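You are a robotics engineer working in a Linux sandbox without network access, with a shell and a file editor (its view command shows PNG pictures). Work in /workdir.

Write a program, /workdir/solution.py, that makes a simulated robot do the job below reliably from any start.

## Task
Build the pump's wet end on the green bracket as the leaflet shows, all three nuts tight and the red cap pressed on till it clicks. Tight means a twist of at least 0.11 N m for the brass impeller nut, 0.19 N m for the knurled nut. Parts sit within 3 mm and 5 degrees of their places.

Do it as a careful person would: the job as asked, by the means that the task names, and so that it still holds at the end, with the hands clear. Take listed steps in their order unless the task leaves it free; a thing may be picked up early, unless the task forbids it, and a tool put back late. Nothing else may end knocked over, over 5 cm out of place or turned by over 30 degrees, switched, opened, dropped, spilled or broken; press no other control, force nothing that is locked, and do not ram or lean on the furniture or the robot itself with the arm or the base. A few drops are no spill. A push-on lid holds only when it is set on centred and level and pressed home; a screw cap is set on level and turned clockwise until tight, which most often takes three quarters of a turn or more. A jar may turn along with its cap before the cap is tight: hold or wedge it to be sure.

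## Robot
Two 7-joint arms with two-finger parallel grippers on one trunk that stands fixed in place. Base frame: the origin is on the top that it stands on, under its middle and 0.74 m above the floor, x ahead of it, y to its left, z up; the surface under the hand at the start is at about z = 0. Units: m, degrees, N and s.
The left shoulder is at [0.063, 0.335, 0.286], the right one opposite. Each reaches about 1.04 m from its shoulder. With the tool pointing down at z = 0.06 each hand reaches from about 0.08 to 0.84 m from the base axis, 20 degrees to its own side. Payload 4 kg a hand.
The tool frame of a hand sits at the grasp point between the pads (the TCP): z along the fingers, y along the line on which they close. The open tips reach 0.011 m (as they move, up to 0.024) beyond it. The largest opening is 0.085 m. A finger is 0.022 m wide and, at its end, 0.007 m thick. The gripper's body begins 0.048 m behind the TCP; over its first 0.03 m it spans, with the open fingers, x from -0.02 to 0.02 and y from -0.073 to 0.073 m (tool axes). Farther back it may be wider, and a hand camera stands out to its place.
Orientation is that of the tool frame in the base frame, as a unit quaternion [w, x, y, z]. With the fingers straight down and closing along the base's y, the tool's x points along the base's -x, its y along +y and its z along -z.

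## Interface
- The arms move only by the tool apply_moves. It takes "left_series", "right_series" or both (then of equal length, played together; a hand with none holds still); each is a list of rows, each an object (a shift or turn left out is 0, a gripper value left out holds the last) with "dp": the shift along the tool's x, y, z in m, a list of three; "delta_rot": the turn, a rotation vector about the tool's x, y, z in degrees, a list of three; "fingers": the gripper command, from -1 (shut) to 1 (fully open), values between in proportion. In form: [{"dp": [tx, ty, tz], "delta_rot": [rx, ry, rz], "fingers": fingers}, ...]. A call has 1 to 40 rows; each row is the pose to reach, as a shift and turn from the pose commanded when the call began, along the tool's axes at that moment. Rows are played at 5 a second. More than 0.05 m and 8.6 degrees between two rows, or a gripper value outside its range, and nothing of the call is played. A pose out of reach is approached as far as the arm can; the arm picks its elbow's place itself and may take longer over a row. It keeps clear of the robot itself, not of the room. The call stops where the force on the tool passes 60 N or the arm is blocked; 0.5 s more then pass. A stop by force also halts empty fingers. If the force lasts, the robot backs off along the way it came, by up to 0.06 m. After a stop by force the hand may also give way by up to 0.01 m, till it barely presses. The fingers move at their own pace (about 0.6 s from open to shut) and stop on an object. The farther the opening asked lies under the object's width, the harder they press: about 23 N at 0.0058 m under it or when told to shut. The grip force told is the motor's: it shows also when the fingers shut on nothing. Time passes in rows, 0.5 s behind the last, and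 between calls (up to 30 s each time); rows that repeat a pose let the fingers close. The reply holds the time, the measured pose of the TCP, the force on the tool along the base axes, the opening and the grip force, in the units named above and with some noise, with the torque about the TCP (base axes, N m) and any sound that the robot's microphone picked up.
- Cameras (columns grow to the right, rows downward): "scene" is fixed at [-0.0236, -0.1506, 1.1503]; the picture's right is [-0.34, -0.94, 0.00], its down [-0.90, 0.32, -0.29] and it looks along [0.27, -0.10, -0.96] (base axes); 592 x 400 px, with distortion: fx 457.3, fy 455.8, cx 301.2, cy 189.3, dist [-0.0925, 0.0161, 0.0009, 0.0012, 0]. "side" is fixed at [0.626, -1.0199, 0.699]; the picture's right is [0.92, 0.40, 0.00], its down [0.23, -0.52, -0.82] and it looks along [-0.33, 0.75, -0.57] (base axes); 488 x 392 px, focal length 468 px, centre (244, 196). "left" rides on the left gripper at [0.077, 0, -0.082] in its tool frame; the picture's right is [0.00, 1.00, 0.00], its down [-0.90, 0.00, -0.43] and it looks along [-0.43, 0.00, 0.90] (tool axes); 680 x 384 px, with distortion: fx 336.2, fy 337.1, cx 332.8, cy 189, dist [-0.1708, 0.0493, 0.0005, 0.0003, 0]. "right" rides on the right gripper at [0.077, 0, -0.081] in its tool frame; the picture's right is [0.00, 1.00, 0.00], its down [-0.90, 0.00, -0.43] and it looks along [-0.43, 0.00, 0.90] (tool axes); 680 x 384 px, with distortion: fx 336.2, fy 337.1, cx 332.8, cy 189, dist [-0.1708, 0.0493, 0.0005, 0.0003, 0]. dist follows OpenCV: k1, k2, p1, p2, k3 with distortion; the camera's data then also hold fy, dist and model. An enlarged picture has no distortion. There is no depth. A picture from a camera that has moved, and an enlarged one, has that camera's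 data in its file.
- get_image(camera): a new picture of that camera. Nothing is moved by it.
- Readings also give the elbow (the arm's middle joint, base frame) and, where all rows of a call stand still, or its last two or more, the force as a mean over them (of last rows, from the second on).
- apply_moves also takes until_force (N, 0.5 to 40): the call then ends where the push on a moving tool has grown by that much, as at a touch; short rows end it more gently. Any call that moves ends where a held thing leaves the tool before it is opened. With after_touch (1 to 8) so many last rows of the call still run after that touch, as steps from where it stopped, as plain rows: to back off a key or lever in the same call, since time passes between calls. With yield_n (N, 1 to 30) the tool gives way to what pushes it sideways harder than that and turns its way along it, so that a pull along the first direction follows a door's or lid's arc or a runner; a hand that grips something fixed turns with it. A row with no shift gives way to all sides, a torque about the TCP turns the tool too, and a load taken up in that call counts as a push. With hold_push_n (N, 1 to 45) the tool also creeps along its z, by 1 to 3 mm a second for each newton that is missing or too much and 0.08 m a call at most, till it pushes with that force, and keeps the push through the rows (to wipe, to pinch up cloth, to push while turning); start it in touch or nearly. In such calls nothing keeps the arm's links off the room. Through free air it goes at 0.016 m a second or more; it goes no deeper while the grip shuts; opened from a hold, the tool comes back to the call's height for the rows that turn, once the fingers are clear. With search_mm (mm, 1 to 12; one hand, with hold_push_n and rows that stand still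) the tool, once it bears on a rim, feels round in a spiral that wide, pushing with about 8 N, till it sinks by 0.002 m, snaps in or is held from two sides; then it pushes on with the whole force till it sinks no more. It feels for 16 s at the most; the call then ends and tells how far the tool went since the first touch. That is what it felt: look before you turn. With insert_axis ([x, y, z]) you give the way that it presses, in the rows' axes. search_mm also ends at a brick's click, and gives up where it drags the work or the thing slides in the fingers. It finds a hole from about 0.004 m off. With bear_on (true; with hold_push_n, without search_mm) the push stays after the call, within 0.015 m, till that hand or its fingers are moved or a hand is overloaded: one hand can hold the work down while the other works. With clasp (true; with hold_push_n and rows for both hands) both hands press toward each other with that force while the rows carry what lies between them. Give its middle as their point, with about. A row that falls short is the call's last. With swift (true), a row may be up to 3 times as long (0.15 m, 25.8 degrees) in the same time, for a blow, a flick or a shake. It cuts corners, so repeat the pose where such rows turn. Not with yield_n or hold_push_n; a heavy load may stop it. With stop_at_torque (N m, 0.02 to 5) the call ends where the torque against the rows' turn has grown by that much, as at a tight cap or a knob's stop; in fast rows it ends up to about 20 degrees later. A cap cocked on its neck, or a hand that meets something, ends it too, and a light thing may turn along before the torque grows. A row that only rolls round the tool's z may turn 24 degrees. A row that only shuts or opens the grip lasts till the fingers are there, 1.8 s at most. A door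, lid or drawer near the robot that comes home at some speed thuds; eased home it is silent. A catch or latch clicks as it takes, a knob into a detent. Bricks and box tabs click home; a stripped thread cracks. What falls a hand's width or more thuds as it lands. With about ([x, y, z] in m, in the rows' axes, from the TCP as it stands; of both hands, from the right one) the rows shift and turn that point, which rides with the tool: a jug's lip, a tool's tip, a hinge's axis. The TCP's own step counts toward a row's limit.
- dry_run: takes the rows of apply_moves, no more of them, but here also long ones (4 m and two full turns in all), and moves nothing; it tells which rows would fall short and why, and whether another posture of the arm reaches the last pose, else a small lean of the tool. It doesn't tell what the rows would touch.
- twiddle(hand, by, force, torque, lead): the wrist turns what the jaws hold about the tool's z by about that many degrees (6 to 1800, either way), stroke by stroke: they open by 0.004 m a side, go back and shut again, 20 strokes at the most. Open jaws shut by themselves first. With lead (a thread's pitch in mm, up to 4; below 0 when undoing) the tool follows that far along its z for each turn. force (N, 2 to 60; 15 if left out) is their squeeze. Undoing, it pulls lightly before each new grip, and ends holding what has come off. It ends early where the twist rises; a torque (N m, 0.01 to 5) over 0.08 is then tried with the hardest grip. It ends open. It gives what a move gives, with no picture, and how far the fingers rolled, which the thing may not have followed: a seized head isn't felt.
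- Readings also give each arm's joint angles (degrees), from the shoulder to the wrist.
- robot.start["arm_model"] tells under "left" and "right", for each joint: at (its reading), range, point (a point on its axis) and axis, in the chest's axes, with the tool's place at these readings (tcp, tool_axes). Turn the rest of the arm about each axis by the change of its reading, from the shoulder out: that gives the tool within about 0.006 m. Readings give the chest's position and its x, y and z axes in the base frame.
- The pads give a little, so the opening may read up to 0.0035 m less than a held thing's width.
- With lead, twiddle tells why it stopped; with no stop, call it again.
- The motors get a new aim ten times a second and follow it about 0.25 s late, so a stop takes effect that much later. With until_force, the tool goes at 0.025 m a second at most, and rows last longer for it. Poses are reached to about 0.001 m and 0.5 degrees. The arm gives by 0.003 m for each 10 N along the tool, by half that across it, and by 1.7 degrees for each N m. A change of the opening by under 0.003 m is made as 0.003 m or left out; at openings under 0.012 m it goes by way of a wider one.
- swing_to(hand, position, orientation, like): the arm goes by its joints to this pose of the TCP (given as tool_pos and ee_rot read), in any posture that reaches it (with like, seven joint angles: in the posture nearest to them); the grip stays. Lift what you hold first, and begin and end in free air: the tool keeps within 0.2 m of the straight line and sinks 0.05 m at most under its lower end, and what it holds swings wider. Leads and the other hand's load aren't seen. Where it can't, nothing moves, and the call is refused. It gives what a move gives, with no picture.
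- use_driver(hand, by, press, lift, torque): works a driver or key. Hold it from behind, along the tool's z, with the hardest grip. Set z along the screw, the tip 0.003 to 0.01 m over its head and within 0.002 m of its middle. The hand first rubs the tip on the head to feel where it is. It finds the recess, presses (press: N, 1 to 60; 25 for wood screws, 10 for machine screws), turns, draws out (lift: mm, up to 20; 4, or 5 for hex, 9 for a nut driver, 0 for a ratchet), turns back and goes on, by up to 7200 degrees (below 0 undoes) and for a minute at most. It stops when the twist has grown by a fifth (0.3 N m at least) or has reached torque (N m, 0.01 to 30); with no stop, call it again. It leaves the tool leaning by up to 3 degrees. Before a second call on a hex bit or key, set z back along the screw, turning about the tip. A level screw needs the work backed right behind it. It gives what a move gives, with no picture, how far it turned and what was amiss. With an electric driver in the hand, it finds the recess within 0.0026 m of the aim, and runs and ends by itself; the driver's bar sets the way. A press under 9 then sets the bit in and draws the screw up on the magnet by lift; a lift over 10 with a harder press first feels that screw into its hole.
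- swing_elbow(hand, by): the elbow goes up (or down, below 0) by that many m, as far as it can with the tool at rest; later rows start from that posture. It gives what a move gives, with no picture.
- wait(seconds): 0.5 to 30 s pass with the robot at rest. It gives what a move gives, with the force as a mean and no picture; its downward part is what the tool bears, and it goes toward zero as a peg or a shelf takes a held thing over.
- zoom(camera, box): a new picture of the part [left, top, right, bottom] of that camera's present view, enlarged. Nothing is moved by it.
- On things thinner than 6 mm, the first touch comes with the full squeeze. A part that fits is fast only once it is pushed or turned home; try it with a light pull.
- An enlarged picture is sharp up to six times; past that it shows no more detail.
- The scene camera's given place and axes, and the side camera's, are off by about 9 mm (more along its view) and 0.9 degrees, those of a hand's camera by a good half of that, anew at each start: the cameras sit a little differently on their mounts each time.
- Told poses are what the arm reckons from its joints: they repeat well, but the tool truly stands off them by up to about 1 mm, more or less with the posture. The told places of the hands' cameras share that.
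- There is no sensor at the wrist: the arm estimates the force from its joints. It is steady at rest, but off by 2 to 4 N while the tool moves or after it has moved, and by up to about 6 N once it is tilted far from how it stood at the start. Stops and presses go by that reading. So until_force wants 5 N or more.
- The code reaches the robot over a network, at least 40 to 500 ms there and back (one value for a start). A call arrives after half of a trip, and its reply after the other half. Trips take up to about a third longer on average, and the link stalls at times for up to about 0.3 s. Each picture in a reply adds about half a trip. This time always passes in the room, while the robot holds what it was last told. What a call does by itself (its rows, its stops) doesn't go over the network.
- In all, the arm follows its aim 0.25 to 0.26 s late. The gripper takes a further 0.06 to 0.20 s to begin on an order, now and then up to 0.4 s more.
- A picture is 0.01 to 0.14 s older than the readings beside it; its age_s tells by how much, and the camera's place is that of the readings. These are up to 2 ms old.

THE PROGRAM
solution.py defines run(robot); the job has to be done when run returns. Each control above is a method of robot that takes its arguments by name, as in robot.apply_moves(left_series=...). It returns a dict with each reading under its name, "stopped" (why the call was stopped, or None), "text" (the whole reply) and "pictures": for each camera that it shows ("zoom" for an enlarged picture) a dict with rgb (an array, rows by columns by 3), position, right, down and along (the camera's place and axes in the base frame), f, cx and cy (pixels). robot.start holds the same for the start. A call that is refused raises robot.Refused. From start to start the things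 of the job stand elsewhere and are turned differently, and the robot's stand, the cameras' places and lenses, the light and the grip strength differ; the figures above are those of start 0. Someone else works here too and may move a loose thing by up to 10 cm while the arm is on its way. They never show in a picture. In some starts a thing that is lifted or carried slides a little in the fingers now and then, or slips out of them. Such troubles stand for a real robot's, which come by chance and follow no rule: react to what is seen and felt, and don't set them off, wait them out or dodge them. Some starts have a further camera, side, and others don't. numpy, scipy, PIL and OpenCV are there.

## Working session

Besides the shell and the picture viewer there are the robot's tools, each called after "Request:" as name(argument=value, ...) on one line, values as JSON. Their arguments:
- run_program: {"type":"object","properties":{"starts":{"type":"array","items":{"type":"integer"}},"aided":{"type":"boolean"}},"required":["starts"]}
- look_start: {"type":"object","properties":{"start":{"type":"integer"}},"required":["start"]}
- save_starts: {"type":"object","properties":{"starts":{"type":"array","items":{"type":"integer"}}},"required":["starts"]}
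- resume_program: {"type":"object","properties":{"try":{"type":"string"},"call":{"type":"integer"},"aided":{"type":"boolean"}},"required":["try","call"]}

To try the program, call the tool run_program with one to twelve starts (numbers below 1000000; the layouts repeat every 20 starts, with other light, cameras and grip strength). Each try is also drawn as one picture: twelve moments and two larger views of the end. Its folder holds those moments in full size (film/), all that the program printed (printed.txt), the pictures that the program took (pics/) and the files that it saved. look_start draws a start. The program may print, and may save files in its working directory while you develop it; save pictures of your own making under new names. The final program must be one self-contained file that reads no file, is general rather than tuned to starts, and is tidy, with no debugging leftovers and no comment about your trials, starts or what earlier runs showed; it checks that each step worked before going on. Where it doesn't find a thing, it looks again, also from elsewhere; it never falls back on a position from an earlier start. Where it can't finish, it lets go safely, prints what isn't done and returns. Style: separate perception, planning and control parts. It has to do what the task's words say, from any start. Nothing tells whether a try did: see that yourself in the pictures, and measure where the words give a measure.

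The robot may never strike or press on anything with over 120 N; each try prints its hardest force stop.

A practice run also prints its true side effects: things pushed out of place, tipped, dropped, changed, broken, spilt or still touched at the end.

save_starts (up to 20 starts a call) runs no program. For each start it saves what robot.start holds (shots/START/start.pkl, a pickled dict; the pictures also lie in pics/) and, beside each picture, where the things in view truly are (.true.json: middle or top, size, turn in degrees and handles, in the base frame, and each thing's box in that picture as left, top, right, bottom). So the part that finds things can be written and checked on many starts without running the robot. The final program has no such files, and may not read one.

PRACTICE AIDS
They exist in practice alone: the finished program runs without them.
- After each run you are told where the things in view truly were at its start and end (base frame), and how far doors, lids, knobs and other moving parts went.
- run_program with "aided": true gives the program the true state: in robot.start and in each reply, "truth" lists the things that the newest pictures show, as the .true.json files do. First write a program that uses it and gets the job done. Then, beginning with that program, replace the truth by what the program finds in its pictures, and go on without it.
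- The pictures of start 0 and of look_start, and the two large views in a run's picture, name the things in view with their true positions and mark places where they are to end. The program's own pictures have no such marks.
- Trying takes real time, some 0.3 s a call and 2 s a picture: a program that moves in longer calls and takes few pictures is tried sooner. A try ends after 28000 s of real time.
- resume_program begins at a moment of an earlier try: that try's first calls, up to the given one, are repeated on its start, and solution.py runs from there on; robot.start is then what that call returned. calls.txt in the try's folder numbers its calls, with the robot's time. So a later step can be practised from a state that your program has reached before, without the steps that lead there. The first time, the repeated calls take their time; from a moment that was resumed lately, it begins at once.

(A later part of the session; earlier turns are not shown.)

```bash
cd /workdir; cat src/e_planning.py
```

```text
# ======================================================================================
# Planning: reach, clearance, routes, grasps and lookouts
# ======================================================================================

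HOVER = 0.055          # how far over its grasp a hand stops to look
LEAN_UNDER = -35       # how far a hand can lean at the bench with its camera under it
LEANS_OVER = (46, 35)  # and with its camera over it, as far as there is room
TOIL_OF_ONE_TURN = 125  # of standing up a part that lies on its side, in the units of a grasp's cost
LEAST_SLACK = -4       # how far an arm may leave its comfortable range to reach a part
HOME_HEIGHT = 0.42
PARKING_HEIGHT = 0.5
ARM_SPACING = 0.19     # the least distance between the middle lines of the two arms
THINNEST = 10 * MM     # the least radius given to an obstacle, so that it cannot pass between the points of a hand


class Arm:
    """An arm's joints, and its reach as reckoned with the elbow straight up."""

    def __init__(self, start, side):
        model = start["arm_model"][side]
        chest = Pose(start["chest position"], nearest_rotation(np.transpose(start["chest axes"])))
        joints = chest.out(model["point"])
        self.joints = list(zip(joints, model["axis"] @ chest.R.T, model["at"]))
        self.tool = chest @ Pose(model["tcp"], nearest_rotation(np.transpose(model["tool_axes"])))
        self.shoulder = np.r_[joints[0, :2], joints[1, 2]]
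        self.upper, self.fore = length(joints[3] - joints[1]), length(joints[5] - joints[3])
        self.wrist_to_tcp = length(self.tool.p - joints[5])
        self.sense, self.limits = np.sign(model["axis"][0][2]), np.array(model["range"])
        self.wall_gap = None                   # tells how far points are from the wall
        self.neighbour = np.full((1, 3), 9.0)  # points along the other arm
        self.parking = None

    def links(self, angles):
        """For these joint angles: the tool's pose, a point on each joint's axis, and those axes."""
        frame, points, axes = Pose(), [], []
        for (point, axis, zero), angle in zip(self.joints, angles):
            points.append(frame.out(point))
            axes.append(frame.R @ axis)
            R = turn(axis * (angle - zero))
            frame = frame @ Pose(point - R @ point, R)
        return frame @ self.tool, np.array(points), np.array(axes)

    def elbow_path(self, angles, poses):
        """Where the elbow wanders as the robot takes the tool through these poses, turning its joints least."""
        for pose in poses:
            free = np.ones(7, bool)
            for _ in range(3):
                tool, points, axes = self.links(angles)
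                jacobian = np.vstack([np.cross(axes, tool.p - points).T, axes.T]) * free
                miss = np.r_[pose.p - tool.p, np.radians(rotvec_of(pose.R @ tool.R.T))]
                step = jacobian.T @ np.linalg.solve(jacobian @ jacobian.T + 1e-4 * np.eye(6), miss)
                wanted = angles + np.degrees(step)
                angles = np.clip(wanted, *self.limits.T)
                free &= angles == wanted
            yield points[3]

    def posture(self, tool):
        """The seven joint angles for a pose of the tool, or None if it is too far away."""
        down = tool.R[:, 2]
        span = tool.p - down * self.wrist_to_tcp - self.shoulder
        a, b, d = self.upper, self.fore, length(span)
        if not abs(a - b) < d < a + b:
            return None
        azimuth = heading(span)
        elbow = 180 - np.degrees(np.arccos((a * a + b * b - d * d) / (2 * a * b)))
        shoulder = np.degrees(np.arccos(span[2] / d) - np.arccos((a * a + d * d - b * b) / (2 * a * d)))
        hinge = direction(azimuth + 90)
        forearm = turn(hinge * (shoulder + elbow)) @ UP
        twist = np.degrees(np.arctan2(down @ hinge, down @ np.cross(hinge, forearm)))
        wrist_hinge = turn(forearm * twist) @ hinge
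        roll = np.degrees(np.arctan2(wrist_hinge @ tool.R[:, 0], -wrist_hinge @ tool.R[:, 1]))
        bend = np.degrees(np.arccos(np.clip(forearm @ down, -1, 1)))
        return np.array([self.sense * azimuth, shoulder, 0, elbow, -self.sense * twist, bend, self.sense * roll])

    def elbow(self, angles):
        return self.shoulder + self.upper * turn(direction(self.sense * angles[0] + 90) * angles[1])[:, 2]

    def skeleton(self, elbow, tool):
        """Points along the arm and in its camera."""
        joints = np.array([self.shoulder, elbow, *tool.out([[0, 0, -self.wrist_to_tcp], [0, 0, 0], [0.07, 0, -0.14]])])
        share = np.array([0, 0.25, 0.5, 0.75])[:, None, None]
        return np.vstack([(joints[:3] + share * (joints[1:4] - joints[:3])).reshape(-1, 3), joints[3:]])

    def slack(self, tool, elbow_room=0.15):
        """By about how many degrees the arm stays inside a comfortable range, off the wall and off the other arm."""
        angles = self.posture(tool)
        if angles is None:
            return -90.0
        low, high = self.limits[:, 0] + [5, 5, 0, 20, 85, 125, 15], self.limits[:, 1] - [5, 5, 0, 3, 85, 5, 15]
        elbow = self.elbow(angles)
        to_neighbour = cdist(self.skeleton(elbow, tool), self.neighbour).min()
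        room = min(3 * (self.wall_gap(elbow) - elbow_room), to_neighbour - ARM_SPACING)
        return float(min(np.minimum(angles - low, high - angles).min(), np.degrees(room / self.upper)))

    def polar(self, tool):
        """A pose as radius and azimuth from the shoulder, height, yaw from that azimuth (0 to 360), and lean."""
        span = tool.p - self.shoulder
        lean = np.degrees(np.arcsin(-tool.R[:, 2] @ direction(tool.yaw)))
        return np.array([length(span[:2]), heading(span), tool.p[2], (tool.yaw - heading(span)) % 360, lean])

    def from_polar(self, radius, azimuth, height, yaw, lean):
        return Pose.tool(self.shoulder * [1, 1, 0] + direction(azimuth) * radius + UP * height, azimuth + yaw, lean)


@lru_cache(maxsize=None)
def hand_points(opening_mm):
    """Points that fill the fingers, the gripper's body, the camera and the wrist, in the tool frame."""
    boxes = [*finger_boxes(opening_mm * MM), *HAND_BOXES]
    spacings = [6 * MM] * 2 + [14 * MM] * (len(boxes) - 4) + [25 * MM] * 2
    return np.vstack([box_points(*box, spacing) for box, spacing in zip(boxes, spacings)])


class Room:
    """What stands on the bench."""

    def __init__(self, arms):
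        self.bracket, self.leaflet = None, None
        self.cartons = dict.fromkeys((1, -1), CARTON_CORNER[0])  # how far to each side of the leaflet there are none
        self.loose = []
        self.built = []
        self.upset = set()  # the kinds of which a part may have fallen over
        self.misses = []    # the grasps that came to nothing
        self.robot = [*ROBOT_STAND, *((*arm.shoulder[:2], 0.06, 0.36) for arm in arms)]
        for arm in arms:
            arm.wall_gap = self.wall_gap

    def wall_gap(self, points):
        if self.leaflet is None:
            return np.ones(np.shape(points)[:-1])
        return LEAFLET_SIZE[1] / 2 - self.leaflet.into(points)[..., 1]

    def known(self, kind=None):
        """The loose parts, of one kind or of any, about which there is no doubt."""
        return [thing for thing in self.loose if thing.is_sure and kind in (None, thing.kind.part)]

    def misses_at(self, thing):
        return [miss for miss in self.misses if length(miss.thing.pose.p - thing.pose.p) < 0.015]

    def unbuilt(self, kind):
        return sum(step.kind is kind for step in STEPS) - sum(thing.kind is kind for thing in self.built)

    def possible(self):
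        """The kinds that can still be on the bench, in all the ways that they may lie there."""
        return [kind for kind in PARTS + TIPPED
                if self.unbuilt(kind.part) and (kind in PARTS or kind.part in self.upset)]

    def resting_pose(self, pose, eye):
        """Where a part rests that an eye sees in this pose on the bench: there, or up on the bracket's plate."""
        raised = pose.shifted((eye - pose.p) * PLATE_TOP / eye[2])
        return raised if box_gaps(self.bracket.into([raised.p]), *PLATE)[0] < 3 * MM else pose

    def pillars(self, without=None):
        """The obstacles that count as upright cylinders, as rows of x, y, radius and top."""
        rows = list(self.robot)
        for thing in [Thing(BRACKET, self.bracket)] + self.built + self.loose:
            if thing is not without:
                rows += [(*thing.pose.out([x, y, 0])[:2], max(radius, THINNEST), thing.pose.p[2] + top)
                         for x, y, radius, top in thing.kind.pillars]
        return np.array(rows)

    def gaps(self, points, pillars, plate_counts=True):
        """For each point, the distance to the furniture, to the bracket's plate and to these pillars."""
        x, y, radius, top = np.transpose(pillars)
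        beside = np.hypot(points[:, :1] - x, points[:, 1:2] - y) - radius
        to_pillars = np.maximum(beside, points[:, 2:] - top).min(1, initial=0.15)
        to_plate = box_gaps(self.bracket.into(points), *PLATE) if plate_counts else to_pillars
        x, y, z = self.leaflet.into(points).T
        _, back, height = LEAFLET_RISE
        over_face = (z * back - (y - LEAFLET_FOOT[1]) * height) / length(LEAFLET_RISE)
        past_its_end = np.abs(x) - LEAFLET_SIZE[0] / 2
        to_leaflet = np.max([past_its_end, LEAFLET_FOOT[1] - y, over_face, z - height], axis=0) - 5 * MM
        along_wall = np.minimum(self.cartons[1] - x, self.cartons[-1] + x)
        to_cartons = np.max([along_wall, CARTON_CORNER[1] - y, z - CARTON_CORNER[2]], axis=0)
        to_stand = box_gaps(points, *STAND_PLATE)
        return np.min([to_pillars, to_stand, to_plate, to_leaflet, to_cartons, self.wall_gap(points)], axis=0)

    def clearance(self, points, without=None):
        """The least distance from these points to anything on the bench, but for one thing and what it rests on."""
        pillars = self.pillars(without)
        near = np.linalg.norm(pillars[:, :2] - points.mean(0)[:2], axis=1) - pillars[:, 2] < 0.35
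        return float(self.gaps(points, pillars[near], not without or without.footing.p[2] < PLATE_TOP / 2).min())

    def free_cells(self, margin=0.0):
        """Places all over the bench, up to a margin from its edges, where a part can stand."""
        cells = self.leaflet.out(box_points((margin - 0.64, margin - 0.7, 0), (0.64 - margin, 0.06, 0), 0.04)[::2])
        return cells[self.gaps(cells + UP * 0.005, self.robot) > 0.005]

    def in_sight(self, eye, cells):
        """Which cells neither the furniture nor the robot's own stand hides from an eye."""
        rays = cells[:, None] + (eye - cells)[:, None] * np.linspace(0.04, 0.7, 10)[:, None]
        return (self.gaps(rays.reshape(-1, 3), self.robot).reshape(len(cells), -1) > 0).all(1)


def between(start, goal, share):
    return Pose(start.p + (goal.p - start.p) * share, start.R @ turn(rotvec_of(start.R.T @ goal.R) * share))


def straight(start, goal, step=0.04, angle=7.0):
    """Poses along the straight way from start to goal, no farther apart than a step and an angle."""
    count = int(max(length(goal.p - start.p) / step, length(rotvec_of(start.R.T @ goal.R)) / angle)) + 1
    return [between(start, goal, i / count) for i in range(1, count + 1)]


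def sweep(arm, corners):
    """Poses through corners given in the arm's polar terms."""
    poses = []
    for a, b in zip(corners, corners[1:]):
        dr, azimuth, dz, yaw, lean = b - a
        way = length([dr, np.radians(azimuth) * max(a[0], b[0]), dz])
        count = int(max(way / 0.04, np.hypot(azimuth + yaw, lean) / 7, abs(azimuth) / 7, abs(yaw) / 9)) + 1
        poses += [arm.from_polar(*(a + (b - a) * i / count)) for i in range(1, count + 1) if not np.allclose(a, b)]
    return poses or [arm.from_polar(*corners[-1])]


def low_ways(first, last):
    """Ways, in polar terms, that keep to the height of their start as long as they can and rise only near their end."""
    for share, turned, extra in product((0.8, 0.65, 0.5, 0.35, 0.2, 0), (last, first), (0, 0.025)):
        foot = np.r_[(first + (last - first) * share)[:2], first[2], turned[3:]]
        yield [first, foot, *(np.r_[end[:2], last[2] + extra, end[3:]] for end in (foot, last)), last]


def high_ways(first, last):
    """Ways, in polar terms, that go up, across and down again, the lowest first."""
    ways = []
    for height in (0.12, 0.17, 0.22, 0.28, 0.36, 0.46):
        for inner, outer in ((0.3, 0.62), (0.42, 0.5), (0.27, 0.3), (0.55, 0.6)):
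            over = [np.r_[np.clip(end[0], inner, outer), end[1], max(height, end[2]), end[3:]] for end in (first, last)]
            middle = (over[0] + over[1]) / 2
            ways += [over, [over[0], np.r_[middle[:3], over[0][3:]], np.r_[middle[:3], over[1][3:]], over[1]]]
    raised = [end + [0, 0, 0.06, 0, 0] for end in (first, last)]
    return [[first, *raised[:min(count, 1)], *way, *raised[1:count], last] for count in (0, 1, 2) for way in ways]


def winding_ways(first, last, is_clear):
    """A way, in polar terms, found by growing two random trees toward each other; or none."""
    random, stride, trees = np.random.default_rng(0), np.array([0.03, 4, 0.03, 9, 7]), ([[first]], [[last]])
    low = np.minimum(first, last).clip(None, [0.3, 180, 0.15, 180, 0]) - [0.15, 15, 0.03, 70, 25]
    high = np.maximum(first, last).clip([0.5, -180, 0.42, 180, 0]) + [0.12, 15, 0.08, 70, 25]

    def grow(tree, target):
        branch = min(tree, key=lambda branch: length((branch[-1] - target) / stride))
        steps = np.linspace(branch[-1], target, int(length((target - branch[-1]) / stride)) + 2)[1:]
        for corner in takewhile(is_clear, steps):
            branch = branch + [corner]
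            tree.append(branch)
        return branch

    for i in range(400):
        branch = grow(trees[i % 2], random.uniform(low, high))
        other = grow(trees[1 - i % 2], branch[-1])
        if np.allclose(branch[-1], other[-1]):
            yield (branch + other[::-1])[::-1 if i % 2 else 1]
            return


def plan_route(arm, room, start, goal, body, loaded):
    """A way from start to goal on which the body (points in the tool frame) keeps clear, or None. Loads go low."""
    ends = [(end.p, room.clearance(end.out(body)) - 2 * MM) for end in (start, goal)]
    least_slack = min(0, arm.slack(start), arm.slack(goal)) - 1

    def is_clear(pose):
        least_gap = min(0.025, *(gap + 0.12 * max(0, length(pose.p - end) - 0.03) for end, gap in ends))
        return arm.slack(pose) >= least_slack and room.clearance(pose.out(body)) >= least_gap

    first, last = arm.polar(start), arm.polar(goal)
    low = low_ways(first, last) if loaded and first[2] + 0.03 < last[2] < 0.25 else []
    winding = winding_ways(first, last, lambda corner: is_clear(arm.from_polar(*corner)))
    ways = chain(low, [[first, last]], high_ways(first, last), winding)
    routes = (sweep(arm, corners)[:-1] + [goal] for corners in ways)
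    return next((poses for poses in routes if all(map(is_clear, poses[::4])) and all(map(is_clear, poses))), None)


def eye_pose(mount, point, yaw, lean, distance):
    """The tool's pose from which its camera sees a point at that distance, a little over the picture's middle."""
    camera = Pose.tool([0, 0, 0], yaw, lean) @ mount
    return Pose.tool(point - camera.out([0, -0.1 * distance, distance]), yaw, lean)


def plan_eyes(arm, room, mount, point, yaw, lean, distance):
    """Clear poses in reach that see the point about as asked (yaw counts from the arm's azimuth), best first."""
    azimuth = heading(point - arm.shoulder)
    changes = sorted(product((0, -20, 20, -45, 45, -90, 90), (0, -10, 10, -20, 20, -35, 35), (0, -0.04, 0.05)),
                     key=lambda change: abs(change[0]) / 2 + abs(change[1]) + abs(change[2]) * 300)
    for by_yaw, by_lean, by_distance in changes:
        pose = eye_pose(mount, point, azimuth + yaw + by_yaw, lean + by_lean, distance + by_distance)
        if arm.slack(pose) > 3 and room.clearance(pose.out(hand_points(85))) > 0.03:
            yield pose


def plan_home(arm, room, yaw=180.0):
    """A pose high over the free bench, where the arm has room to change its posture."""
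    toward = heading(room.bracket.p - arm.shoulder)
    poses = [arm.from_polar(radius, toward + by, HOME_HEIGHT, np.clip(yaw, 30, 330), 0)
             for by, radius in product((0, -10, 10, -20, 20, -35, 35), (0.38, 0.42, 0.32))]
    return max(poses, key=lambda pose: min(room.clearance(pose.out(hand_points(85))), 0.1) + min(arm.slack(pose), 0))


def plan_parking(arm, room, other_arm):
    """The place to wait, far from the work and the other arm, to which the arm can swing straight from its home.

    The arm is folded, unless its shoulder is so near the wall that it has to stretch out along it.
    """
    home, elbow_room = plan_home(arm, room), min(0.15, room.wall_gap(arm.shoulder) + 0.015)
    for radius, height in ((0.3, PARKING_HEIGHT), (0.5, HOME_HEIGHT)):
        ways = [sweep(arm, [arm.polar(home), np.array([radius, azimuth, height, 180, 0])])
                for azimuth in range(-120, 121, 5)]
        ways.sort(key=lambda way: -sum(length((way[-1].p - p)[:2]) for p in (room.bracket.p, other_arm.shoulder)))
        for way in ways:
            if all(arm.slack(pose, elbow_room) > 0 and room.clearance(pose.out(hand_points(85))) > 0.06
                   for pose in way):
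                return way[-1]
    return home


def plan_lookout(hands, room, cells, worth, height):
    """The hand and the pose from which the most worth of the bench's cells is in sight; the first hand is preferred."""
    choices = []
    radii, azimuths, yaws, leans = (0.32, 0.42, 0.52, 0.6), range(-105, 106, 15), (145, 180, 215), (0, 18)
    for hand, radius, azimuth, yaw, lean in product(hands, radii, azimuths, yaws, leans):
        pose = hand.arm.from_polar(radius, azimuth, height, yaw, lean)
        if hand.arm.slack(pose) > 3:
            camera = pose @ hand.mount
            pixels = hand.lens.pixels(camera.into(cells))
            seen = hand.lens.holds(pixels, 25) & (pixels[:, 1] < 0.66 * hand.lens.size[1])
            seen &= np.linalg.norm(cells[:, :2] - camera.p[:2], axis=1) < 0.85 * camera.p[2]
            choices.append((worth * seen * (1 if hand is hands[0] else 0.6), hand, pose))
    best, best_worth = (None, None), 0.0
    for gain, hand, pose in sorted(choices, key=lambda choice: -choice[0].sum()):
        if gain.sum() > best_worth and room.clearance(pose.out(hand_points(85))) > 0.05:
            total = gain[gain > 0][room.in_sight((pose @ hand.mount).p, cells[gain > 0])].sum()
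            if total > best_worth:
                best, best_worth = (hand, pose), total
    return best


@dataclass(frozen=True, eq=False)
class Grasp:
    thing: Thing
    side: str
    yaw: float
    lean: float
    cost: float = 0.0
    suits: bool = True  # whether the part can be fitted as it is held
    skew: float = 0.0   # how far the fingers are turned from its flats, or from its axis if it is propped

    @property
    def opening(self):
        return self.thing.kind.grip_width + 12 * MM

    @property
    def pose(self):
        """The pads' lowest corner ends at the part's grip level, and the part's middle lies between them."""
        kind, tool = self.thing.kind, Pose.tool([0, 0, 0], self.yaw, self.lean)
        if self.thing.is_propped:
            tips = self.thing.pose.out(UP * max(kind.grip_level, 4 * MM))
            return tool.shifted(tips - tool.out(UP * tip_reach(kind.grip_width)))
        low_side = -1 if self.lean > 0 else 1
        if not self.lean:
            inward = FINGER_WIDTH / 2
        else:
            inward = 20 * MM if abs(self.lean) == kind.lean else 9 * MM * np.tan(np.radians(45 - abs(self.lean)))
        corner = self.thing.pose.p - direction(self.yaw) * low_side * inward + UP * kind.grip_level
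        return tool.shifted(corner - tool.out([low_side * FINGER_WIDTH / 2, 0, tip_reach(kind.grip_width)]))

    @property
    def hover(self):
        return self.pose.shifted(UP * HOVER)

    @property
    def part_in_hand(self):
        """The pose of the part in the tool frame."""
        return self.pose.inverse() @ self.thing.pose @ self.thing.kind.attitude

    def likeness(self, other):
        """What it adds to this grasp's cost that the other one has failed."""
        if other.side != self.side or length(other.thing.pose.p - self.thing.pose.p) > 0.015:
            return 0
        return 3 + 7 * (other.lean == self.lean) + 15 * (abs(wrap(other.yaw - self.yaw)) < 40)

    def adjusted(self, thing):
        """The same grasp on the part as it has now been seen."""
        squared = (thing.kind.flats or thing.kind.lies) and not thing.is_propped
        return replace(self, thing=thing, yaw=self.yaw + squared * wrap(thing.pose.yaw + self.skew - self.yaw, 60))


def suits_fitting(arm, room, kind, lean):
    """Whether an arm can fit a part that it holds with this lean."""
    if kind is not kind.part or abs(lean) != kind.lean:
        return False
    if not lean:
        return True
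    seated = Thing(kind, room.bracket @ next(step.seat for step in STEPS if step.kind is kind))
    poses = [Grasp(seated, "", room.bracket.yaw + yaw, lean).pose for yaw in (90, 270)]
    return any(min(arm.slack(pose), arm.slack(pose.shifted(UP * 0.12))) > 6 for pose in poses)


def plan_righting(part):
    """For a part with this pose in the tool frame: the leans at which to set it down, best first, each with a price.

    It is stood upright, or nearly so, if the hand can lean that far; else on its side, or at worst on its head.
    """
    upright, choices = np.degrees(np.arctan2(part.R[0, 2], -part.R[2, 2])), []
    for (tilt, price), most in product(((0, 0), (90, 70), (-90, 70), (180, 140)), LEANS_OVER):
        wanted = wrap(upright + tilt)
        lean = float(np.clip(wanted, LEAN_UNDER, most))
        choices.append((price + 2 * abs(wanted - lean), lean))
    return sorted(set(choices))[:3]


def grasp_angles(thing):
    """The yaws and leans at which a part may be taken, each with its skew. A propped one is taken along its axis."""
    kind = thing.kind
    if thing.is_propped:
        angles = [(heading(thing.pose.R[:, 2] * sign) + by, thing.pose.tilt * sign + more, 1 + abs(by) + 2 * abs(more))
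                  for sign, by, more in product((1, -1), (0, -20, 20), (0, -8, 8))]
        angles += [(yaw, 0, 60) for yaw in range(0, 360, 20)]
        return [(yaw, lean, skew) for yaw, lean, skew in angles if LEAN_UNDER <= lean <= max(LEANS_OVER)]
    turns = range(0, 360, 180 if kind.lies else 20 if kind.flats else 15)
    leans = (0, 12, -12, 20, -20, 30, -30, 40) if kind is kind.part else (0, -12, -20, -28, LEAN_UNDER, 20, *LEANS_OVER)
    return [(thing.pose.yaw + by, lean, kind.flats * wrap(by, 60)) for lean, by in product(leans, turns)]


def plan_grasps(arms, room, thing, most_toil=np.inf):
    """The ways to take a part. They cost the toil that is left before it can be fitted, and any lack of room."""
    misses = room.misses_at(thing)
    for (side, arm), (yaw, lean, skew) in product(arms.items(), grasp_angles(thing)):
        grasp = Grasp(thing, side, yaw, lean, suits=not skew and suits_fitting(arm, room, thing.kind, lean), skew=skew)
        toil = 0 if grasp.suits else 60 + abs(lean) / 2 + abs(skew) + 2 * plan_righting(grasp.part_in_hand)[0][0]
        slack = min(arm.slack(grasp.pose), arm.slack(grasp.hover)) if toil <= most_toil else -np.inf
        if slack < LEAST_SLACK:
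            continue
        points = grasp.pose.out(hand_points(round(grasp.opening / MM)))
        gap = min(room.clearance(points + UP * HOVER * share, thing) for share in (0, 0.5, 1))
        if gap > 0:
            doubt = sum(10 + grasp.likeness(miss) for miss in misses)
            strain = 2 * max(0, 8 - slack) + 20 * max(0, -slack) + 0.06 * abs(arm.polar(grasp.pose)[3] - 180)
            yield replace(grasp, cost=toil + doubt + strain + 500 * MM / (gap + 4 * MM))


def plan_set_downs(arms, side, room, held, body, lean):
    """Poses of the tool at this lean that set the held part down where it can well be taken again, best first."""
    arm, height = arms[side], -Pose.tool([0, 0, 0], 0, lean).out(body)[:, 2].min()
    cells = room.free_cells(0.1)
    free = room.gaps(cells + UP * 3 * MM, room.pillars()) - held.kind.radius
    costs = 1 / np.clip(free, 0.01, 0.08) + 25 * np.linalg.norm(cells - room.bracket.p, axis=1)
    for i in np.argsort(costs):
        span = (cells[i] - arm.shoulder)[:2]
        if free[i] <= 0.025 or not 0.3 < length(span) < 0.66:
            continue
        for yaw in sorted(range(45, 316, 15), key=lambda yaw: abs(yaw - 180)):
            tool = Pose.tool([0, 0, 0], heading(span) + yaw, lean)
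            pose = tool.shifted(cells[i] - tool.out(held.pose.p)).at_height(height)
            if min(arm.slack(pose), arm.slack(pose.shifted(UP * HOVER))) > 5 and room.clearance(pose.out(body)) > 0.018:
                thing = at_rest(held.kind, pose @ held.pose)
                toil = 0 if thing.kind in PARTS else TOIL_OF_ONE_TURN * (1 if thing.kind.lies else 2.2)
                if any(grasp.cost < toil + 45 for grasp in plan_grasps(arms, room, thing, toil)):
                    yield pose
                elif thing.kind.lies:
                    continue
                break


def at_rest(kind, pose):
    """What becomes of a part that is let go in this pose, just over the bench."""
    ways_to_rest = [kind] + [other for other in TIPPED if other.part is kind]
    rest = min(ways_to_rest, key=lambda other: abs(other.attitude.tilt - pose.tilt))
    yaw = pose.yaw if rest is kind else heading(pose.R[:, 2])
    return Thing(rest, Pose.upright(pose.out(UP * rest.waist) * [1, 1, 0], yaw))


def tool_over(held, seat, yaw):
    """The tool's pose, at about that yaw, that holds a part upright on a seat and turned to fit it."""
    tool = Pose.tool([0, 0, 0], yaw)
    part = tool @ held.pose
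    if part.tilt > 1.5 and held.kind not in NUTS:
        hinge = np.cross(part.R[:, 2], UP)
        tool = Pose(R=turn(hinge / length(hinge) * part.tilt)) @ tool
    if held.kind in (IMPELLER, COVER):
        tool = Pose(R=turn(UP * wrap(seat.yaw - (tool @ held.pose).yaw, held.kind.period))) @ tool
    return tool.shifted(seat.p - (tool @ held.pose).p)


def plan_fitting_yaw(arm, held, seat, bracket):
    """The tool's yaw for fitting a part, clear of the studs and with the wrist near its middle.

    An upright hand closes across the line of the studs; one that leans has to lean square to that line.
    """
    middle = 260 if held.kind in NUTS else 180

    def cost(yaw):
        pose = tool_over(held, seat.at_height(0.15), yaw)
        across = 0 if held.kind in (COVER, CAP, *NUTS) else abs(wrap(pose.yaw - bracket.yaw, 180))
        slack = min(arm.slack(pose), arm.slack(tool_over(held, seat, yaw)))
        return max(across, 10) + 0.25 * abs(arm.polar(pose)[3] - middle) + 20 * max(0, 8 - slack)
    return min(bracket.yaw + (np.array([90, 270]) if held.kind.lean else np.arange(0, 360, 10)), key=cost)
```

```bash
cd /workdir; cat src/h_job.py
```

```text
# ======================================================================================
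# Control: fetching the parts
# ======================================================================================

class Picker:
    """Takes parts from the bench."""

    def __init__(self, crew, scout):
        self.crew, self.scout, self.room = crew, scout, crew.room

    def fetch(self, kind):
        """Returns a hand that holds such a part as it is to be fitted; till then, it is set down and taken anew."""
        if self.scout.missing(kind) > 0:
            self.search(kind)
        things = self.likely(kind) or [thing for thing in self.room.loose if thing.kind.part is kind]
        for _ in range(4):
            if self.pick_up(things).suits:
                return self.crew.active
            things = [self.set_down(self.crew.active)]
        raise Trouble("it cannot be taken as it has to be fitted")

    def likely(self, kind):
        """The parts of a kind that are worth a try."""
        undoubted = [thing for thing in self.room.loose if thing.kind.part is kind and not thing.doubted]
        return self.room.known(kind) or undoubted

    def search(self, kind):
        """Looks for a part round the working hand and the bracket; failing that, takes stock of the whole bench."""
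        self.room.upset.add(kind)
        self.scout.survey([kind], self.crew.active.pose.p, 0.3, 3)
        self.scout.search_round_bracket(kind)
        if not self.likely(kind):
            self.crew.go_home(self.crew.active)
            for thing in self.room.loose:
                thing.score = 0.0
            self.scout.survey(PARTS, self.room.bracket.p, 0.34, 14)

    def forget(self, things):
        self.room.loose = [other for other in self.room.loose
                           if all(length(other.pose.p - thing.pose.p) > 0.012 for thing in things)]

    def approach(self, things):
        """Brings a hand, the working one if it can, over one of the things, for the best grasp that can be made."""
        costs = {grasp: grasp.cost for thing in things for grasp in plan_grasps(self.crew.arms, self.room, thing)}
        for _ in range(min(len(costs), 50)):
            idle = {side for side, hand in self.crew.hands.items() if hand is not self.crew.active}
            grasp = min(costs, key=lambda grasp: costs[grasp] + 12 * (grasp.side in idle))
            costs = {other: cost + other.likeness(grasp) for other, cost in costs.items() if other is not grasp}
            hand = self.crew.hands[grasp.side]
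            self.scout.calibrate(hand)
            self.crew.engage(hand)
            hand.opening = grasp.opening
            if self.crew.try_to_go(hand, grasp.hover, [grasp.pose]):
                return hand, grasp
        self.forget(things)
        self.room.misses += [Grasp(thing, "", 0, 0) for thing in things] * 2
        raise Trouble("none is to be seen within reach")

    def spot(self, hand, grasp):
        """Looks what stands under the hovering hand. Returns the grasp, set right by what is seen."""
        thing = grasp.thing
        view = hand.look_at(thing, 10 * MM)
        seen = recognise(view, [thing], 8 * MM, self.room.possible()) or make_out(view, thing)
        self.forget([thing])
        if seen:
            self.scout.enter(seen)
        if not (seen and seen.rests_like(thing)):
            raise Trouble("it is no longer as it was")
        return grasp.adjusted(seen)

    def spot_closely(self, hand, grasp):
        """Looks once more at an upright part that the fingers have come near to."""
        thing = grasp.thing
        if thing.kind in PARTS:
            seen = fit_standing([hand.look_at(thing)], thing.kind, thing.pose)
            if seen.score < 0.55 * min(thing.score, 0.7):
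                self.forget([thing])
                raise Trouble("it is no longer as it was")
            thing.pose = seen.pose
        return grasp.adjusted(thing)

    def pick_up(self, things):
        hand, grasp = self.approach(things)
        try:
            grasp = self.take(hand, self.spot(hand, grasp))
        except Trouble:
            self.room.misses.append(grasp)
            raise
        self.room.misses = [miss for miss in self.room.misses if miss not in self.room.misses_at(grasp.thing)]
        on_the_work = grasp.thing.pose.p[2] > 2 * PLATE_TOP
        hand.move(grasp.pose.shifted(UP * max(HOVER, on_the_work * (SHAFT_TOP + 0.015 - grasp.thing.pose.p[2]))))
        return grasp

    def take(self, hand, grasp):
        """Goes down from over a part and shuts the fingers on it."""
        thing, kind = grasp.thing, grasp.thing.kind
        self.scout.scan(hand, [hand.look()])
        if self.room.clearance(grasp.pose.out(hand.body), thing) < -MM:
            raise Trouble("something stands in the way")
        over = grasp.pose.shifted(UP * (kind.height - kind.grip_level + 0.006))
        hand.descend(over, 2 * MM)
        hand.settle(over, within=0.7 * MM)
        grasp = self.spot_closely(hand, grasp)
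        hand.descend(grasp.pose, MM)
        hand.move(hand.aim, rest=1)
        self.spot_closely(hand, grasp)
        hand.set_opening(0)
        self.forget([thing])
        if abs(hand.width - kind.grip_width) > 4 * MM:
            hand.set_opening(grasp.opening)
            raise Trouble("the fingers missed it")
        hand.held, hand.grip = Thing(kind.part, hand.pose.inverse() @ thing.pose @ kind.attitude), hand.width
        hand.held.pose.p[1] = 0
        return grasp

    def set_down(self, hand):
        """Leaves the held part in a free place, upright if the hand can lean that far."""
        leans = [lean for _, lean in plan_righting(hand.held.pose)]
        if leans[0] > 25:
            self.crew.go_home(hand, 25)
        plan = partial(plan_set_downs, self.crew.arms, hand.side, self.room, hand.held, hand.body)
        goals = (goal for lean in leans for goal in islice(plan(lean), 25))
        goal = next((goal for goal in goals if self.crew.try_to_go(hand, goal.shifted(UP * 0.02), [goal])), None)
        if goal is None:
            raise Trouble("there is no free place to set it down")
        hand.lower(goal.shifted(-UP * 2 * MM), 6, goal.p[2] + 2 * MM, step=0.005)
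        thing = at_rest(hand.held.kind, hand.load)
        hand.let_go()
        self.room.loose.append(thing)
        hand.move(hand.aim.shifted(UP * HOVER))
        return thing


# ======================================================================================
# Control: fitting the parts
# ======================================================================================

OVER_THE_WORK = 0.18        # the height of a hand that looks at the work
SIDES_OF_VIEW = (0, -35, 35, -70)  # turns of that hand; bright steel looks different from each side
LOWEST_TURNING_TIPS = 0.128  # lower than this, fingers that turn a knurled nut would meet the cover's inlet


def is_seated(seen, step):
    return bool(seen) and seen.pose.p[2] < step.seat.p[2] + 2.8 * MM


class Fitter:
    """Puts parts on the bracket and makes them fast."""

    def __init__(self, crew, scout):
        self.crew, self.scout, self.room = crew, scout, crew.room
        self.offers = dict.fromkeys(STEPS, 0)  # how often each step's part has been held over its seat

    def check_load(self, hand):
        """Looks how the part lies in the fingers."""
        seen = fit_held(hand.look_at(Thing(hand.held.kind, hand.load), 8 * MM), hand.held)
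        if seen.score < (0.25 if seen.kind.faint else 0.35):
            raise Trouble("it does not lie in the fingers as it should")
        hand.held = seen
        if hand.load.tilt > (4 if seen.kind in NUTS else 9):
            raise Trouble("it lies askew in the fingers")

    def line_up(self, hand, step):
        """Holds the part just over its shaft or stud. Returns its seat, as measured from there, and the tool's yaw."""
        seat = hand.bracket @ step.seat
        yaw = plan_fitting_yaw(hand.arm, hand.held, seat, hand.bracket)
        if step.kind in NUTS:
            yaw += SIDES_OF_VIEW[self.offers[step] % len(SIDES_OF_VIEW)]
        self.crew.travel(hand, tool_over(hand.held, seat.at_height(step.entry + 0.015), yaw), rest=4)
        self.offers[step] += 1
        self.check_load(hand)
        view = hand.look(hand.bracket.out(box_points((-0.07, -0.05, 0), (0.07, 0.05, SHAFT_TOP))))
        view.cover(hand.load.out(step.kind.hull))
        seat = refit_bracket(view, self.scout.bracket_shape(hand.bracket), hand.bracket) @ step.seat
        hand.settle(tool_over(hand.held, seat.at_height(step.entry + 0.004), yaw))
        return seat, yaw

    def put_on(self, hand, step):
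        """Lowers the held part onto its shaft or stud and leaves it there."""
        for _ in range(3):
            seat, yaw = self.line_up(hand, step)
            way = self.start_nut if step.pitch else self.nest if step.kind in CASINGS else self.slide_on
            if way(hand, step, seat, yaw):
                return
            hand.move(hand.aim.shifted(UP * (step.entry + 0.015 - hand.load.p[2])))
        raise Trouble("it does not go down")

    def slide_on(self, hand, step, seat, yaw):
        """Lowers the part as far as the shaft lets the hand go, and lets it go there. Returns whether it went down."""
        goal = tool_over(hand.held, seat.shifted(-UP * 1.5 * MM), yaw)
        goal = goal.at_height(max(goal.p[2], SHAFT_TOP - PALM_BEHIND_TCP + 1.5 * MM))
        over_the_tip = tool_over(hand.held, seat.at_height(step.entry - MM), yaw)
        deep_enough = over_the_tip.p[2] if step.kind is CAP else goal.p[2] + 3.5 * MM
        if not hand.lower(goal, 10, deep_enough):
            hand.feel_about()
            if not hand.lower(hand.pose.at_height(goal.p[2]), 10, deep_enough):
                return False
        hand.let_go()
        return True

    def nest(self, hand, step, seat, yaw):
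        """Sets a casing over its spigot and lets it go there. Returns whether it went down."""
        seated = tool_over(hand.held, seat, yaw)
        over = seated.shifted(UP * 6 * MM)
        if not hand.lower(over, 10, over.p[2] + MM):
            return False
        hand.settle(over)
        deep_enough = seated.p[2] + 1.3 * MM
        if not hand.lower(seated.shifted(-UP * 2 * MM), 8, deep_enough, step=0.004):
            hand.feel_about()
            if hand.pose.p[2] > deep_enough:
                return False
        hand.let_go()
        return True

    def start_nut(self, hand, step, seat, yaw):
        """Presses the nut on its thread and gives it half a turn. Returns whether it went onto the thread."""
        deep_enough = tool_over(hand.held, seat.at_height(step.entry - step.lead_in), yaw).p[2]
        if not hand.lower(tool_over(hand.held, seat, yaw), 7, deep_enough, step=0.004):
            hand.feel_about()
            if hand.pose.p[2] > deep_enough + step.lead_in / 2:
                return False
        axis = Pose(hand.aim.out(hand.held.pose.p))
        half_turn = [axis.nudged([0, 0, 0, 0, 0, -by]) @ axis.inverse() @ hand.aim for by in range(8, 161, 8)]
        hand.follow(half_turn, hold_push_n=5)
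        if hand.pose.p[2] > deep_enough:
            return False
        hand.let_go()
        return True

    def rise(self, hand):
        hand.move(hand.aim.at_height(max(OVER_THE_WORK, hand.aim.p[2] + 0.02)), rest=4)

    def go_over(self, hand, step, turned=0):
        """Brings the empty hand to where it looks down on a seat."""
        seat = hand.bracket @ step.seat
        nothing = Thing(step.kind, Pose.tool([0, 0, 0], 0).inverse())
        yaw = plan_fitting_yaw(hand.arm, nothing, seat, hand.bracket) + turned
        hand.opening = min(WIDEST, step.kind.grip_width + 12 * MM)
        self.crew.travel(hand, Pose.tool(seat.at_height(max(OVER_THE_WORK, seat.p[2] + 0.06)).p, yaw), rest=4)

    def look_for(self, hand, step):
        """The part on or over its seat, looked for from several sides; or None."""
        self.rise(hand)
        for turned in SIDES_OF_VIEW:
            self.go_over(hand, step, turned)
            seen = self.examine(hand, step)
            if seen:
                return seen
        return None

    def find(self, hand, step):
        return self.examine(hand, step) or self.look_for(hand, step)

    def examine(self, hand, step):
        """The part as it is seen on or over its seat, or None."""
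        seat = hand.bracket @ step.seat
        others = [thing for thing in self.room.built
                  if length(thing.pose.p - seat.p) > MM or thing.kind is not step.kind]
        view = hand.look_at(Thing(step.kind, seat), 0.012)
        seen = fit_seated(view, step.kind, seat, others)
        return seen if is_borne_out(view, seen, 0.16) else None

    def free_rim(self, hand, step):
        """Sees to it that an impeller does not lean with its rim on the casing under it, where it would jam the nut.

        The casing is shifted toward the rim's high side; if it lies too deep for that, the impeller the other way.
        """
        under = STEPS[STEPS.index(step) - 1]
        shifted, sense = (step, 1) if under.kind.lean else (under, -1)
        for _ in range(3):
            impeller = self.find(hand, step)
            if not is_seated(impeller, step) or impeller.pose.tilt < 0.9:
                return
            way = sense * direction(heading(impeller.pose.R[:, 2]))
            self.go_over(hand, shifted)
            grasp = Grasp(Thing(shifted.kind, hand.bracket @ shifted.seat), hand.side, hand.aim.yaw, 0)
            hand.descend(grasp.pose, 2 * MM)
            hand.set_opening(0)
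            for by in (2 * MM, 0.4 * MM):
                hand.move(grasp.pose.shifted(way * by), rest=2)
            hand.set_opening(grasp.opening)
            self.rise(hand)

    def reach_for_nut(self, hand, step):
        """Sets the open fingers round a nut that is on its thread. Returns how far it stands over its seat."""
        hand.move(hand.aim, rest=2)
        nut = self.find(hand, step)
        if nut is None:
            raise Trouble("it is not on its thread")
        seat = hand.bracket @ step.seat
        gap = nut.pose.p[2] - seat.p[2]
        yaw = hand.pose.yaw + (wrap(nut.pose.yaw - hand.pose.yaw, 60) if step.kind.flats else 0)
        goal = Grasp(Thing(step.kind, seat.at_height(nut.pose.p[2])), hand.side, yaw, 0).pose
        if step.kind is KNURLED_NUT:
            lowest = LOWEST_TURNING_TIPS + tip_reach(step.kind.grip_width) + np.clip(gap, 0, 2.5 * MM)
            goal = goal.at_height(max(goal.p[2], lowest))
        if hand.pose.p[2] > goal.p[2] + 4 * MM:
            hand.move(goal.at_height(hand.aim.p[2]))
            hand.descend(goal, 2 * MM)
        hand.settle(goal, within=0.6 * MM)
        return gap

    def run_down(self, hand, step):
        """Turns a nut of the cover down till it nearly bears; any farther, and alone, it would tip the cover."""
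        for _ in range(6):
            by = 360 * (self.reach_for_nut(hand, step) - 0.6 * MM) / (step.pitch * MM)
            if by < 90 or hand.twiddle(min(by, 900), step.pitch, 1.15 * step.torque) or by <= 900:
                return
        raise Trouble("it does not run down")

    def tighten(self, hand, step):
        """Turns a nut till it twice withstands more twist than it has to."""
        for _ in range(7):
            by = 360 * self.reach_for_nut(hand, step) / (step.pitch * MM)
            if hand.twiddle(np.clip(by + 360, 360, 900), step.pitch, 1.15 * step.torque):
                if any(hand.twiddle(60, step.pitch, factor * step.torque) for factor in (1.7, 1.15)):
                    return
        raise Trouble("it does not get tight")

    def clamp_cover(self):
        """Tightens the cover's nuts. If one gets tight too high up, the other has tipped the cover and is eased off."""
        hand = self.crew.active
        for step, other in (COVER_NUTS[::-1], COVER_NUTS):
            self.go_over(hand, step)
            self.tighten(hand, step)
            self.rise(hand)
            nut = self.find(hand, step)
            if nut and nut.pose.p[2] > step.seat.p[2] + 2 * MM:
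                self.go_over(hand, other)
                self.reach_for_nut(hand, other)
                hand.twiddle(-400, -other.pitch, 5 * other.torque)
                raise Trouble("the cover is not level")

    def press_home(self, hand, step):
        """Presses the cap down with the nearly shut fingers, till it clicks."""
        seat = hand.bracket @ step.seat
        over = Pose.tool(seat.at_height(step.entry + CAP.height + 0.006 + tip_reach(0)).p, hand.pose.yaw)
        hand.move(over)
        hand.set_opening(0.016)
        for _ in range(3):
            hand.feel(over.shifted(-UP * 0.036), 38, step=0.002)
            hand.follow(straight(hand.aim, over))
            if hand.link.has_heard("snap", "click"):
                hand.set_opening(WIDEST)
                return
        raise Trouble("it does not click")


# ======================================================================================
# Control: the job
# ======================================================================================

ATTEMPTS = 30


class Job:
    """Goes through the steps of the leaflet."""

    def __init__(self, robot):
        self.crew = Crew(robot)
        self.scout, self.room = Scout(self.crew), self.crew.room
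        self.picker, self.fitter = Picker(self.crew, self.scout), Fitter(self.crew, self.scout)

    def persist(self, name, action):
        """Tries an action till it works, getting clear after each failure."""
        for _ in range(ATTEMPTS):
            try:
                return action()
            except Trouble as trouble:
                print(f"Trouble with the {name}: {trouble}.")
                self.get_clear()
        raise Trouble(f"the {name} could not be managed")

    def get_clear(self):
        """Lifts the working hand away from what it was at, and sets down what it holds."""
        hand = self.crew.active
        if hand:
            with suppress(Trouble):
                if not hand.held and hand.opening < 0.02:
                    hand.set_opening(0.03)
                way = straight(hand.aim, hand.aim.at_height(max(hand.aim.p[2] + 0.02, 0.2)), 0.025)
                way = takewhile(lambda pose: box_gaps(pose.out(hand.body), *STAND_PLATE).min() > 0, way)
                hand.follow([hand.aim, *way])
                if hand.aim.p[2] > 0.19 and abs(hand.angles[6]) > 170:
                    hand.unwind()
                if hand.held:
                    self.picker.set_down(hand)

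    def prepare(self):
        self.scout.map_bench()
        self.persist("survey", lambda: self.scout.survey(PARTS, self.room.bracket.p, HOME_HEIGHT, 8))

    def do(self, step):
        self.persist(step.kind.name, partial(self.fit, step))
        if step is COVER_NUTS[-1]:
            self.persist("knurled nuts", self.fitter.clamp_cover)

    def fit(self, step):
        """Gets a part onto its seat, unless an earlier attempt has left it there, and makes it fast."""
        fitter = self.fitter
        if not (fitter.offers[step] and self.scout.missing(step.kind) > 0 and self.is_in_place(step)):
            hand = self.picker.fetch(step.kind)
            self.crew.link.sounds = ""
            fitter.put_on(hand, step)
        hand = self.crew.active
        if step.kind is CAP:
            fitter.press_home(hand, step)
        elif step.kind is BRASS_NUT:
            fitter.tighten(hand, step)
        elif step.kind is KNURLED_NUT:
            fitter.run_down(hand, step)
        fitter.rise(hand)
        if step.kind is IMPELLER:
            fitter.free_rim(hand, step)
        if step.kind is not KNURLED_NUT and not is_seated(fitter.find(hand, step), step):
            raise Trouble("it is not to be seen on its seat")
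        self.room.built.append(Thing(step.kind, hand.bracket @ step.seat))

    def is_in_place(self, step):
        """Whether the part is on its seat or ready to be driven there. One that has stuck counts as loose again."""
        seen = self.fitter.look_for(self.crew.active, step)
        if seen and not (step.pitch or step.kind is CAP or is_seated(seen, step)):
            self.room.loose.append(replace(seen, pose=Pose.upright(seen.pose.p, seen.pose.yaw)))
            return False
        return bool(seen)

    def stand_clear(self):
        self.get_clear()
        if self.crew.active:
            with suppress(Trouble):
                self.crew.go_home(self.crew.active)


def run(robot):
    job, left = Job(robot), list(STEPS)
    try:
        job.prepare()
        while left:
            job.do(left[0])
            left.pop(0)
    except Trouble as trouble:
        print(f"Stopping: {trouble}.")
    job.stand_clear()
    print("Not done: " + ", ".join(step.kind.name for step in left) + "." if left else "The wet end is built.")
```

```bash
cd /workdir; ls runs/054_start211 | head -30; grep -a -n "=== step" runs/054_start211/trace.txt; grep -a -n "#19[0-9]\|#20[0-9]\|#21[0-9]" runs/054_start211/trace.txt | cut -c1-220 | head -50; cat dev/dbg.py | head -120
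```

```text
calls.txt
film
film.png
log.pkl
pics
printed.txt
solution.py
state0.pkl
state1.pkl
state2.pkl
state3.pkl
trace.txt
57:=== step 0 ceramic seal ring call 95 real 148
92:=== step 1 spring seal call 132 real 190
134:=== step 2 seal chamber call 174 real 230
173:=== step 3 impeller call 212 real 273
150:  #190 t=294.7 apply l n=1  p=[54.7, 179.4, 310.6] yaw=61.9 F=[0.9, 0.1, -1.9] w=59.5 q=[0, 37, -137, 120, 23, 91, -26] 
151:  #191 t=297.9 swing l n=0 {'by': 0.3} p=[54.3, 179.2, 310.6] yaw=61.8 F=[0.2, 0.6, -1.8] w=59.5 q=[-67, 21, -164, 121, 7, 81, 20] {'left hand out of reach, approached as far as the arm can': 'row 1'}
152:  #192 t=299.4 apply l n=4  p=[89.1, 188.3, 347.2] yaw=71.1 F=[-0.6, 0.3, -3.7] w=59.5 q=[-68, 28, -158, 117, 9, 87, 16] 
153:  #193 t=300.8 apply l n=3  p=[113.0, 201.6, 374.8] yaw=77.9 F=[-0.5, -1.4, -3.3] w=59.5 q=[-71, 33, -157, 113, 10, 91, 14] 
154:  #194 t=302.1 swing l n=0 {'by': 0.3} p=[112.7, 201.0, 375.1] yaw=77.9 F=[0.2, -0.8, -2.6] w=59.5 q=[-83, 31, -161, 113, 7, 90, 23] {'left hand out of reach, approached as far as the arm can': 'row 1'}
155:  #195 t=303.7 apply l n=4  p=[138.6, 223.3, 411.5] yaw=87.1 F=[-1.0, -0.7, -3.8] w=59.5 q=[-86, 36, -159, 108, 9, 95, 19] 
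156:  #196 t=305.2 apply l n=4  p=[172.0, 161.3, 394.1] yaw=89.7 F=[0.3, 1.6, -2.6] w=59.5 q=[-83, 15, -150, 101, 9, 95, 23] 
157:  #197 t=311.1 apply l n=26  p=[213.9, 1.7, 180.9] yaw=45.0 F=[-0.6, 0.7, -0.9] w=59.5 q=[-80, -27, -145, 105, 4, 60, 66] 
160:  #200 t=313.1 apply l n=3  p=[212.8, 2.6, 170.4] yaw=45.0 F=[-1.2, 0.5, -2.5] w=59.5 q=[-80, -28, -145, 106, 3, 58, 66] 
161:  #201 t=314.6 apply l n=4  p=[213.3, 1.6, 169.7] yaw=45.0 F=[-0.1, 0.1, -2.6] w=59.5 q=[-80, -28, -145, 106, 3, 58, 66] 
162:  #202 t=316.1 apply l n=4  p=[212.4, 1.7, 170.0] yaw=45.0 F=[0.0, 0.1, -2.4] w=59.5 q=[-79, -28, -145, 106, 3, 58, 66] 
163:  #203 t=317.6 apply l n=4  p=[212.6, 2.0, 169.6] yaw=45.0 F=[-0.4, 0.0, -2.9] w=59.5 q=[-79, -28, -145, 106, 3, 58, 66] 
164:  #204 t=322.6 apply l n=11 {'until_force': 10} p=[213.4, 2.5, 69.8] yaw=45.0 F=[1.0, 0.5, -1.0] w=59.5 q=[-83, -39, -149, 112, -2, 42, 66] 
165:  #205 t=323.9 apply l n=3  p=[213.4, 2.3, 70.0] yaw=45.0 F=[1.0, 0.4, -1.0] w=59.5 q=[-83, -39, -149, 112, -2, 42, 66] 
166:  #206 t=325.4 apply l n=4  p=[212.5, 1.8, 69.9] yaw=45.0 F=[2.3, 1.1, -2.5] w=59.5 q=[-83, -39, -149, 112, -2, 42, 66] 
167:  #207 t=326.9 apply l n=4  p=[212.4, 2.3, 69.5] yaw=45.0 F=[0.8, 1.6, -2.3] w=59.5 q=[-83, -39, -149, 112, -2, 42, 66] 
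168:  #208 t=328.4 apply l n=4  p=[212.8, 2.2, 69.5] yaw=45.0 F=[0.3, 1.4, -1.0] w=59.5 q=[-83, -39, -149, 112, -2, 42, 66] 
169:  #209 t=329.9 apply l n=4 {'until_force': 8} p=[213.6, 2.2, 63.1] yaw=45.0 F=[0.8, 1.8, 3.0] w=59.5 q=[-83, -40, -149, 112, -2, 41, 66] 
170:  #210 t=331.6 apply l n=2  p=[213.7, 2.2, 63.0] yaw=44.9 F=[-0.1, 1.6, 0.4] w=68.8 q=[-83, -40, -149, 112, -2, 41, 67] 
171:  #211 t=333.7 apply l n=7  p=[212.8, 2.3, 180.3] yaw=44.9 F=[0.4, 0.5, -0.9] w=68.8 q=[-79, -27, -144, 105, 3, 60, 66] 
174:  #213 t=338.6 apply l n=7  p=[237.0, -6.2, 420.0] yaw=47.6 F=[-0.3, -1.3, -1.5] w=68.8 q=[-92, -12, -142, 75, -7, 96, 81] 
176:  #214 t=339.8 apply l n=2  p=[237.0, -6.3, 439.9] yaw=47.6 F=[-0.2, 0.1, -1.5] w=68.8 q=[-92, -12, -141, 71, -7, 100, 81] 
177:  #215 t=343.0 apply l n=1  p=[237.1, -6.2, 420.1] yaw=47.6 F=[-0.7, 0.4, 0.7] w=68.8 q=[-91, -12, -140, 75, -7, 96, 81] 
179:  #216 t=344.3 apply l n=2  p=[236.6, -5.9, 440.4] yaw=47.6 F=[-0.2, 1.1, -1.6] w=68.8 q=[-91, -12, -140, 71, -8, 100, 82] 
180:  #217 t=347.4 apply l n=1  p=[236.8, -6.1, 419.7] yaw=47.6 F=[-0.1, 0.0, 0.0] w=68.8 q=[-90, -12, -139, 75, -8, 96, 82] 
182:  #218 t=348.6 apply l n=2  p=[236.9, -6.5, 440.3] yaw=47.6 F=[0.0, 1.1, -0.6] w=68.8 q=[-92, -12, -141, 71, -7, 100, 81] 
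183:  #219 t=351.6 apply l n=1  p=[237.0, -6.3, 420.1] yaw=47.6 F=[-0.4, 1.1, -0.6] w=68.8 q=[-91, -12, -141, 75, -7, 96, 81] 

# ---- dev only ----
import pickle, time, traceback
np.set_printoptions(legacy='1.25', suppress=True, precision=2, linewidth=200)
LOG = []
def overlay(view, shape, pose, im=None, col=(0, 0, 255)):
    if im is None:
        im = view.rgb[:, :, ::-1].copy()
        cs, _ = cv2.findContours(1 - view.clear, cv2.RETR_LIST, cv2.CHAIN_APPROX_SIMPLE); cv2.drawContours(im, cs, -1, (255, 128, 0), 1)
    if shape is not None:
        _, px, n = view.edges(shape, pose)
        for p in px: cv2.circle(im, (int(p[0] * 16), int(p[1] * 16)), 14, col, -1, cv2.LINE_AA, 4)
    return im
def short(h):
    r = h.link.readings; s = h.side
    return f"t={r['time']} p={h.pose.p*1e3} yaw={h.pose.yaw:.1f} F={r[s+'_force']} Tz={r[s+'_ft_torque'][2]} w={h.width} gf={r[s+'_grip_force']} q={np.round(r[s+'_joint angles']).astype(int).tolist()}"
def extra(reply):
    return {k: v for k, v in reply.items() if not k.startswith(('left_', 'right_', 'chest')) and k not in ('text', 'pictures', 'truth', 'time', 'arm_model') and v is not None}
def pack(tag, view, **more):
    l = view.lens
    LOG.append(dict(tag=tag, rgb=view.rgb, focal=l.focal, centre=l.centre, bend=l.bend, camera=(view.camera.p, view.camera.R),
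                    tool=(view.tool.p, view.tool.R) if view.tool else None, clear=np.packbits(view.clear), **more))
def save():
    pickle.dump(LOG, open('log.pkl', 'wb'))
```

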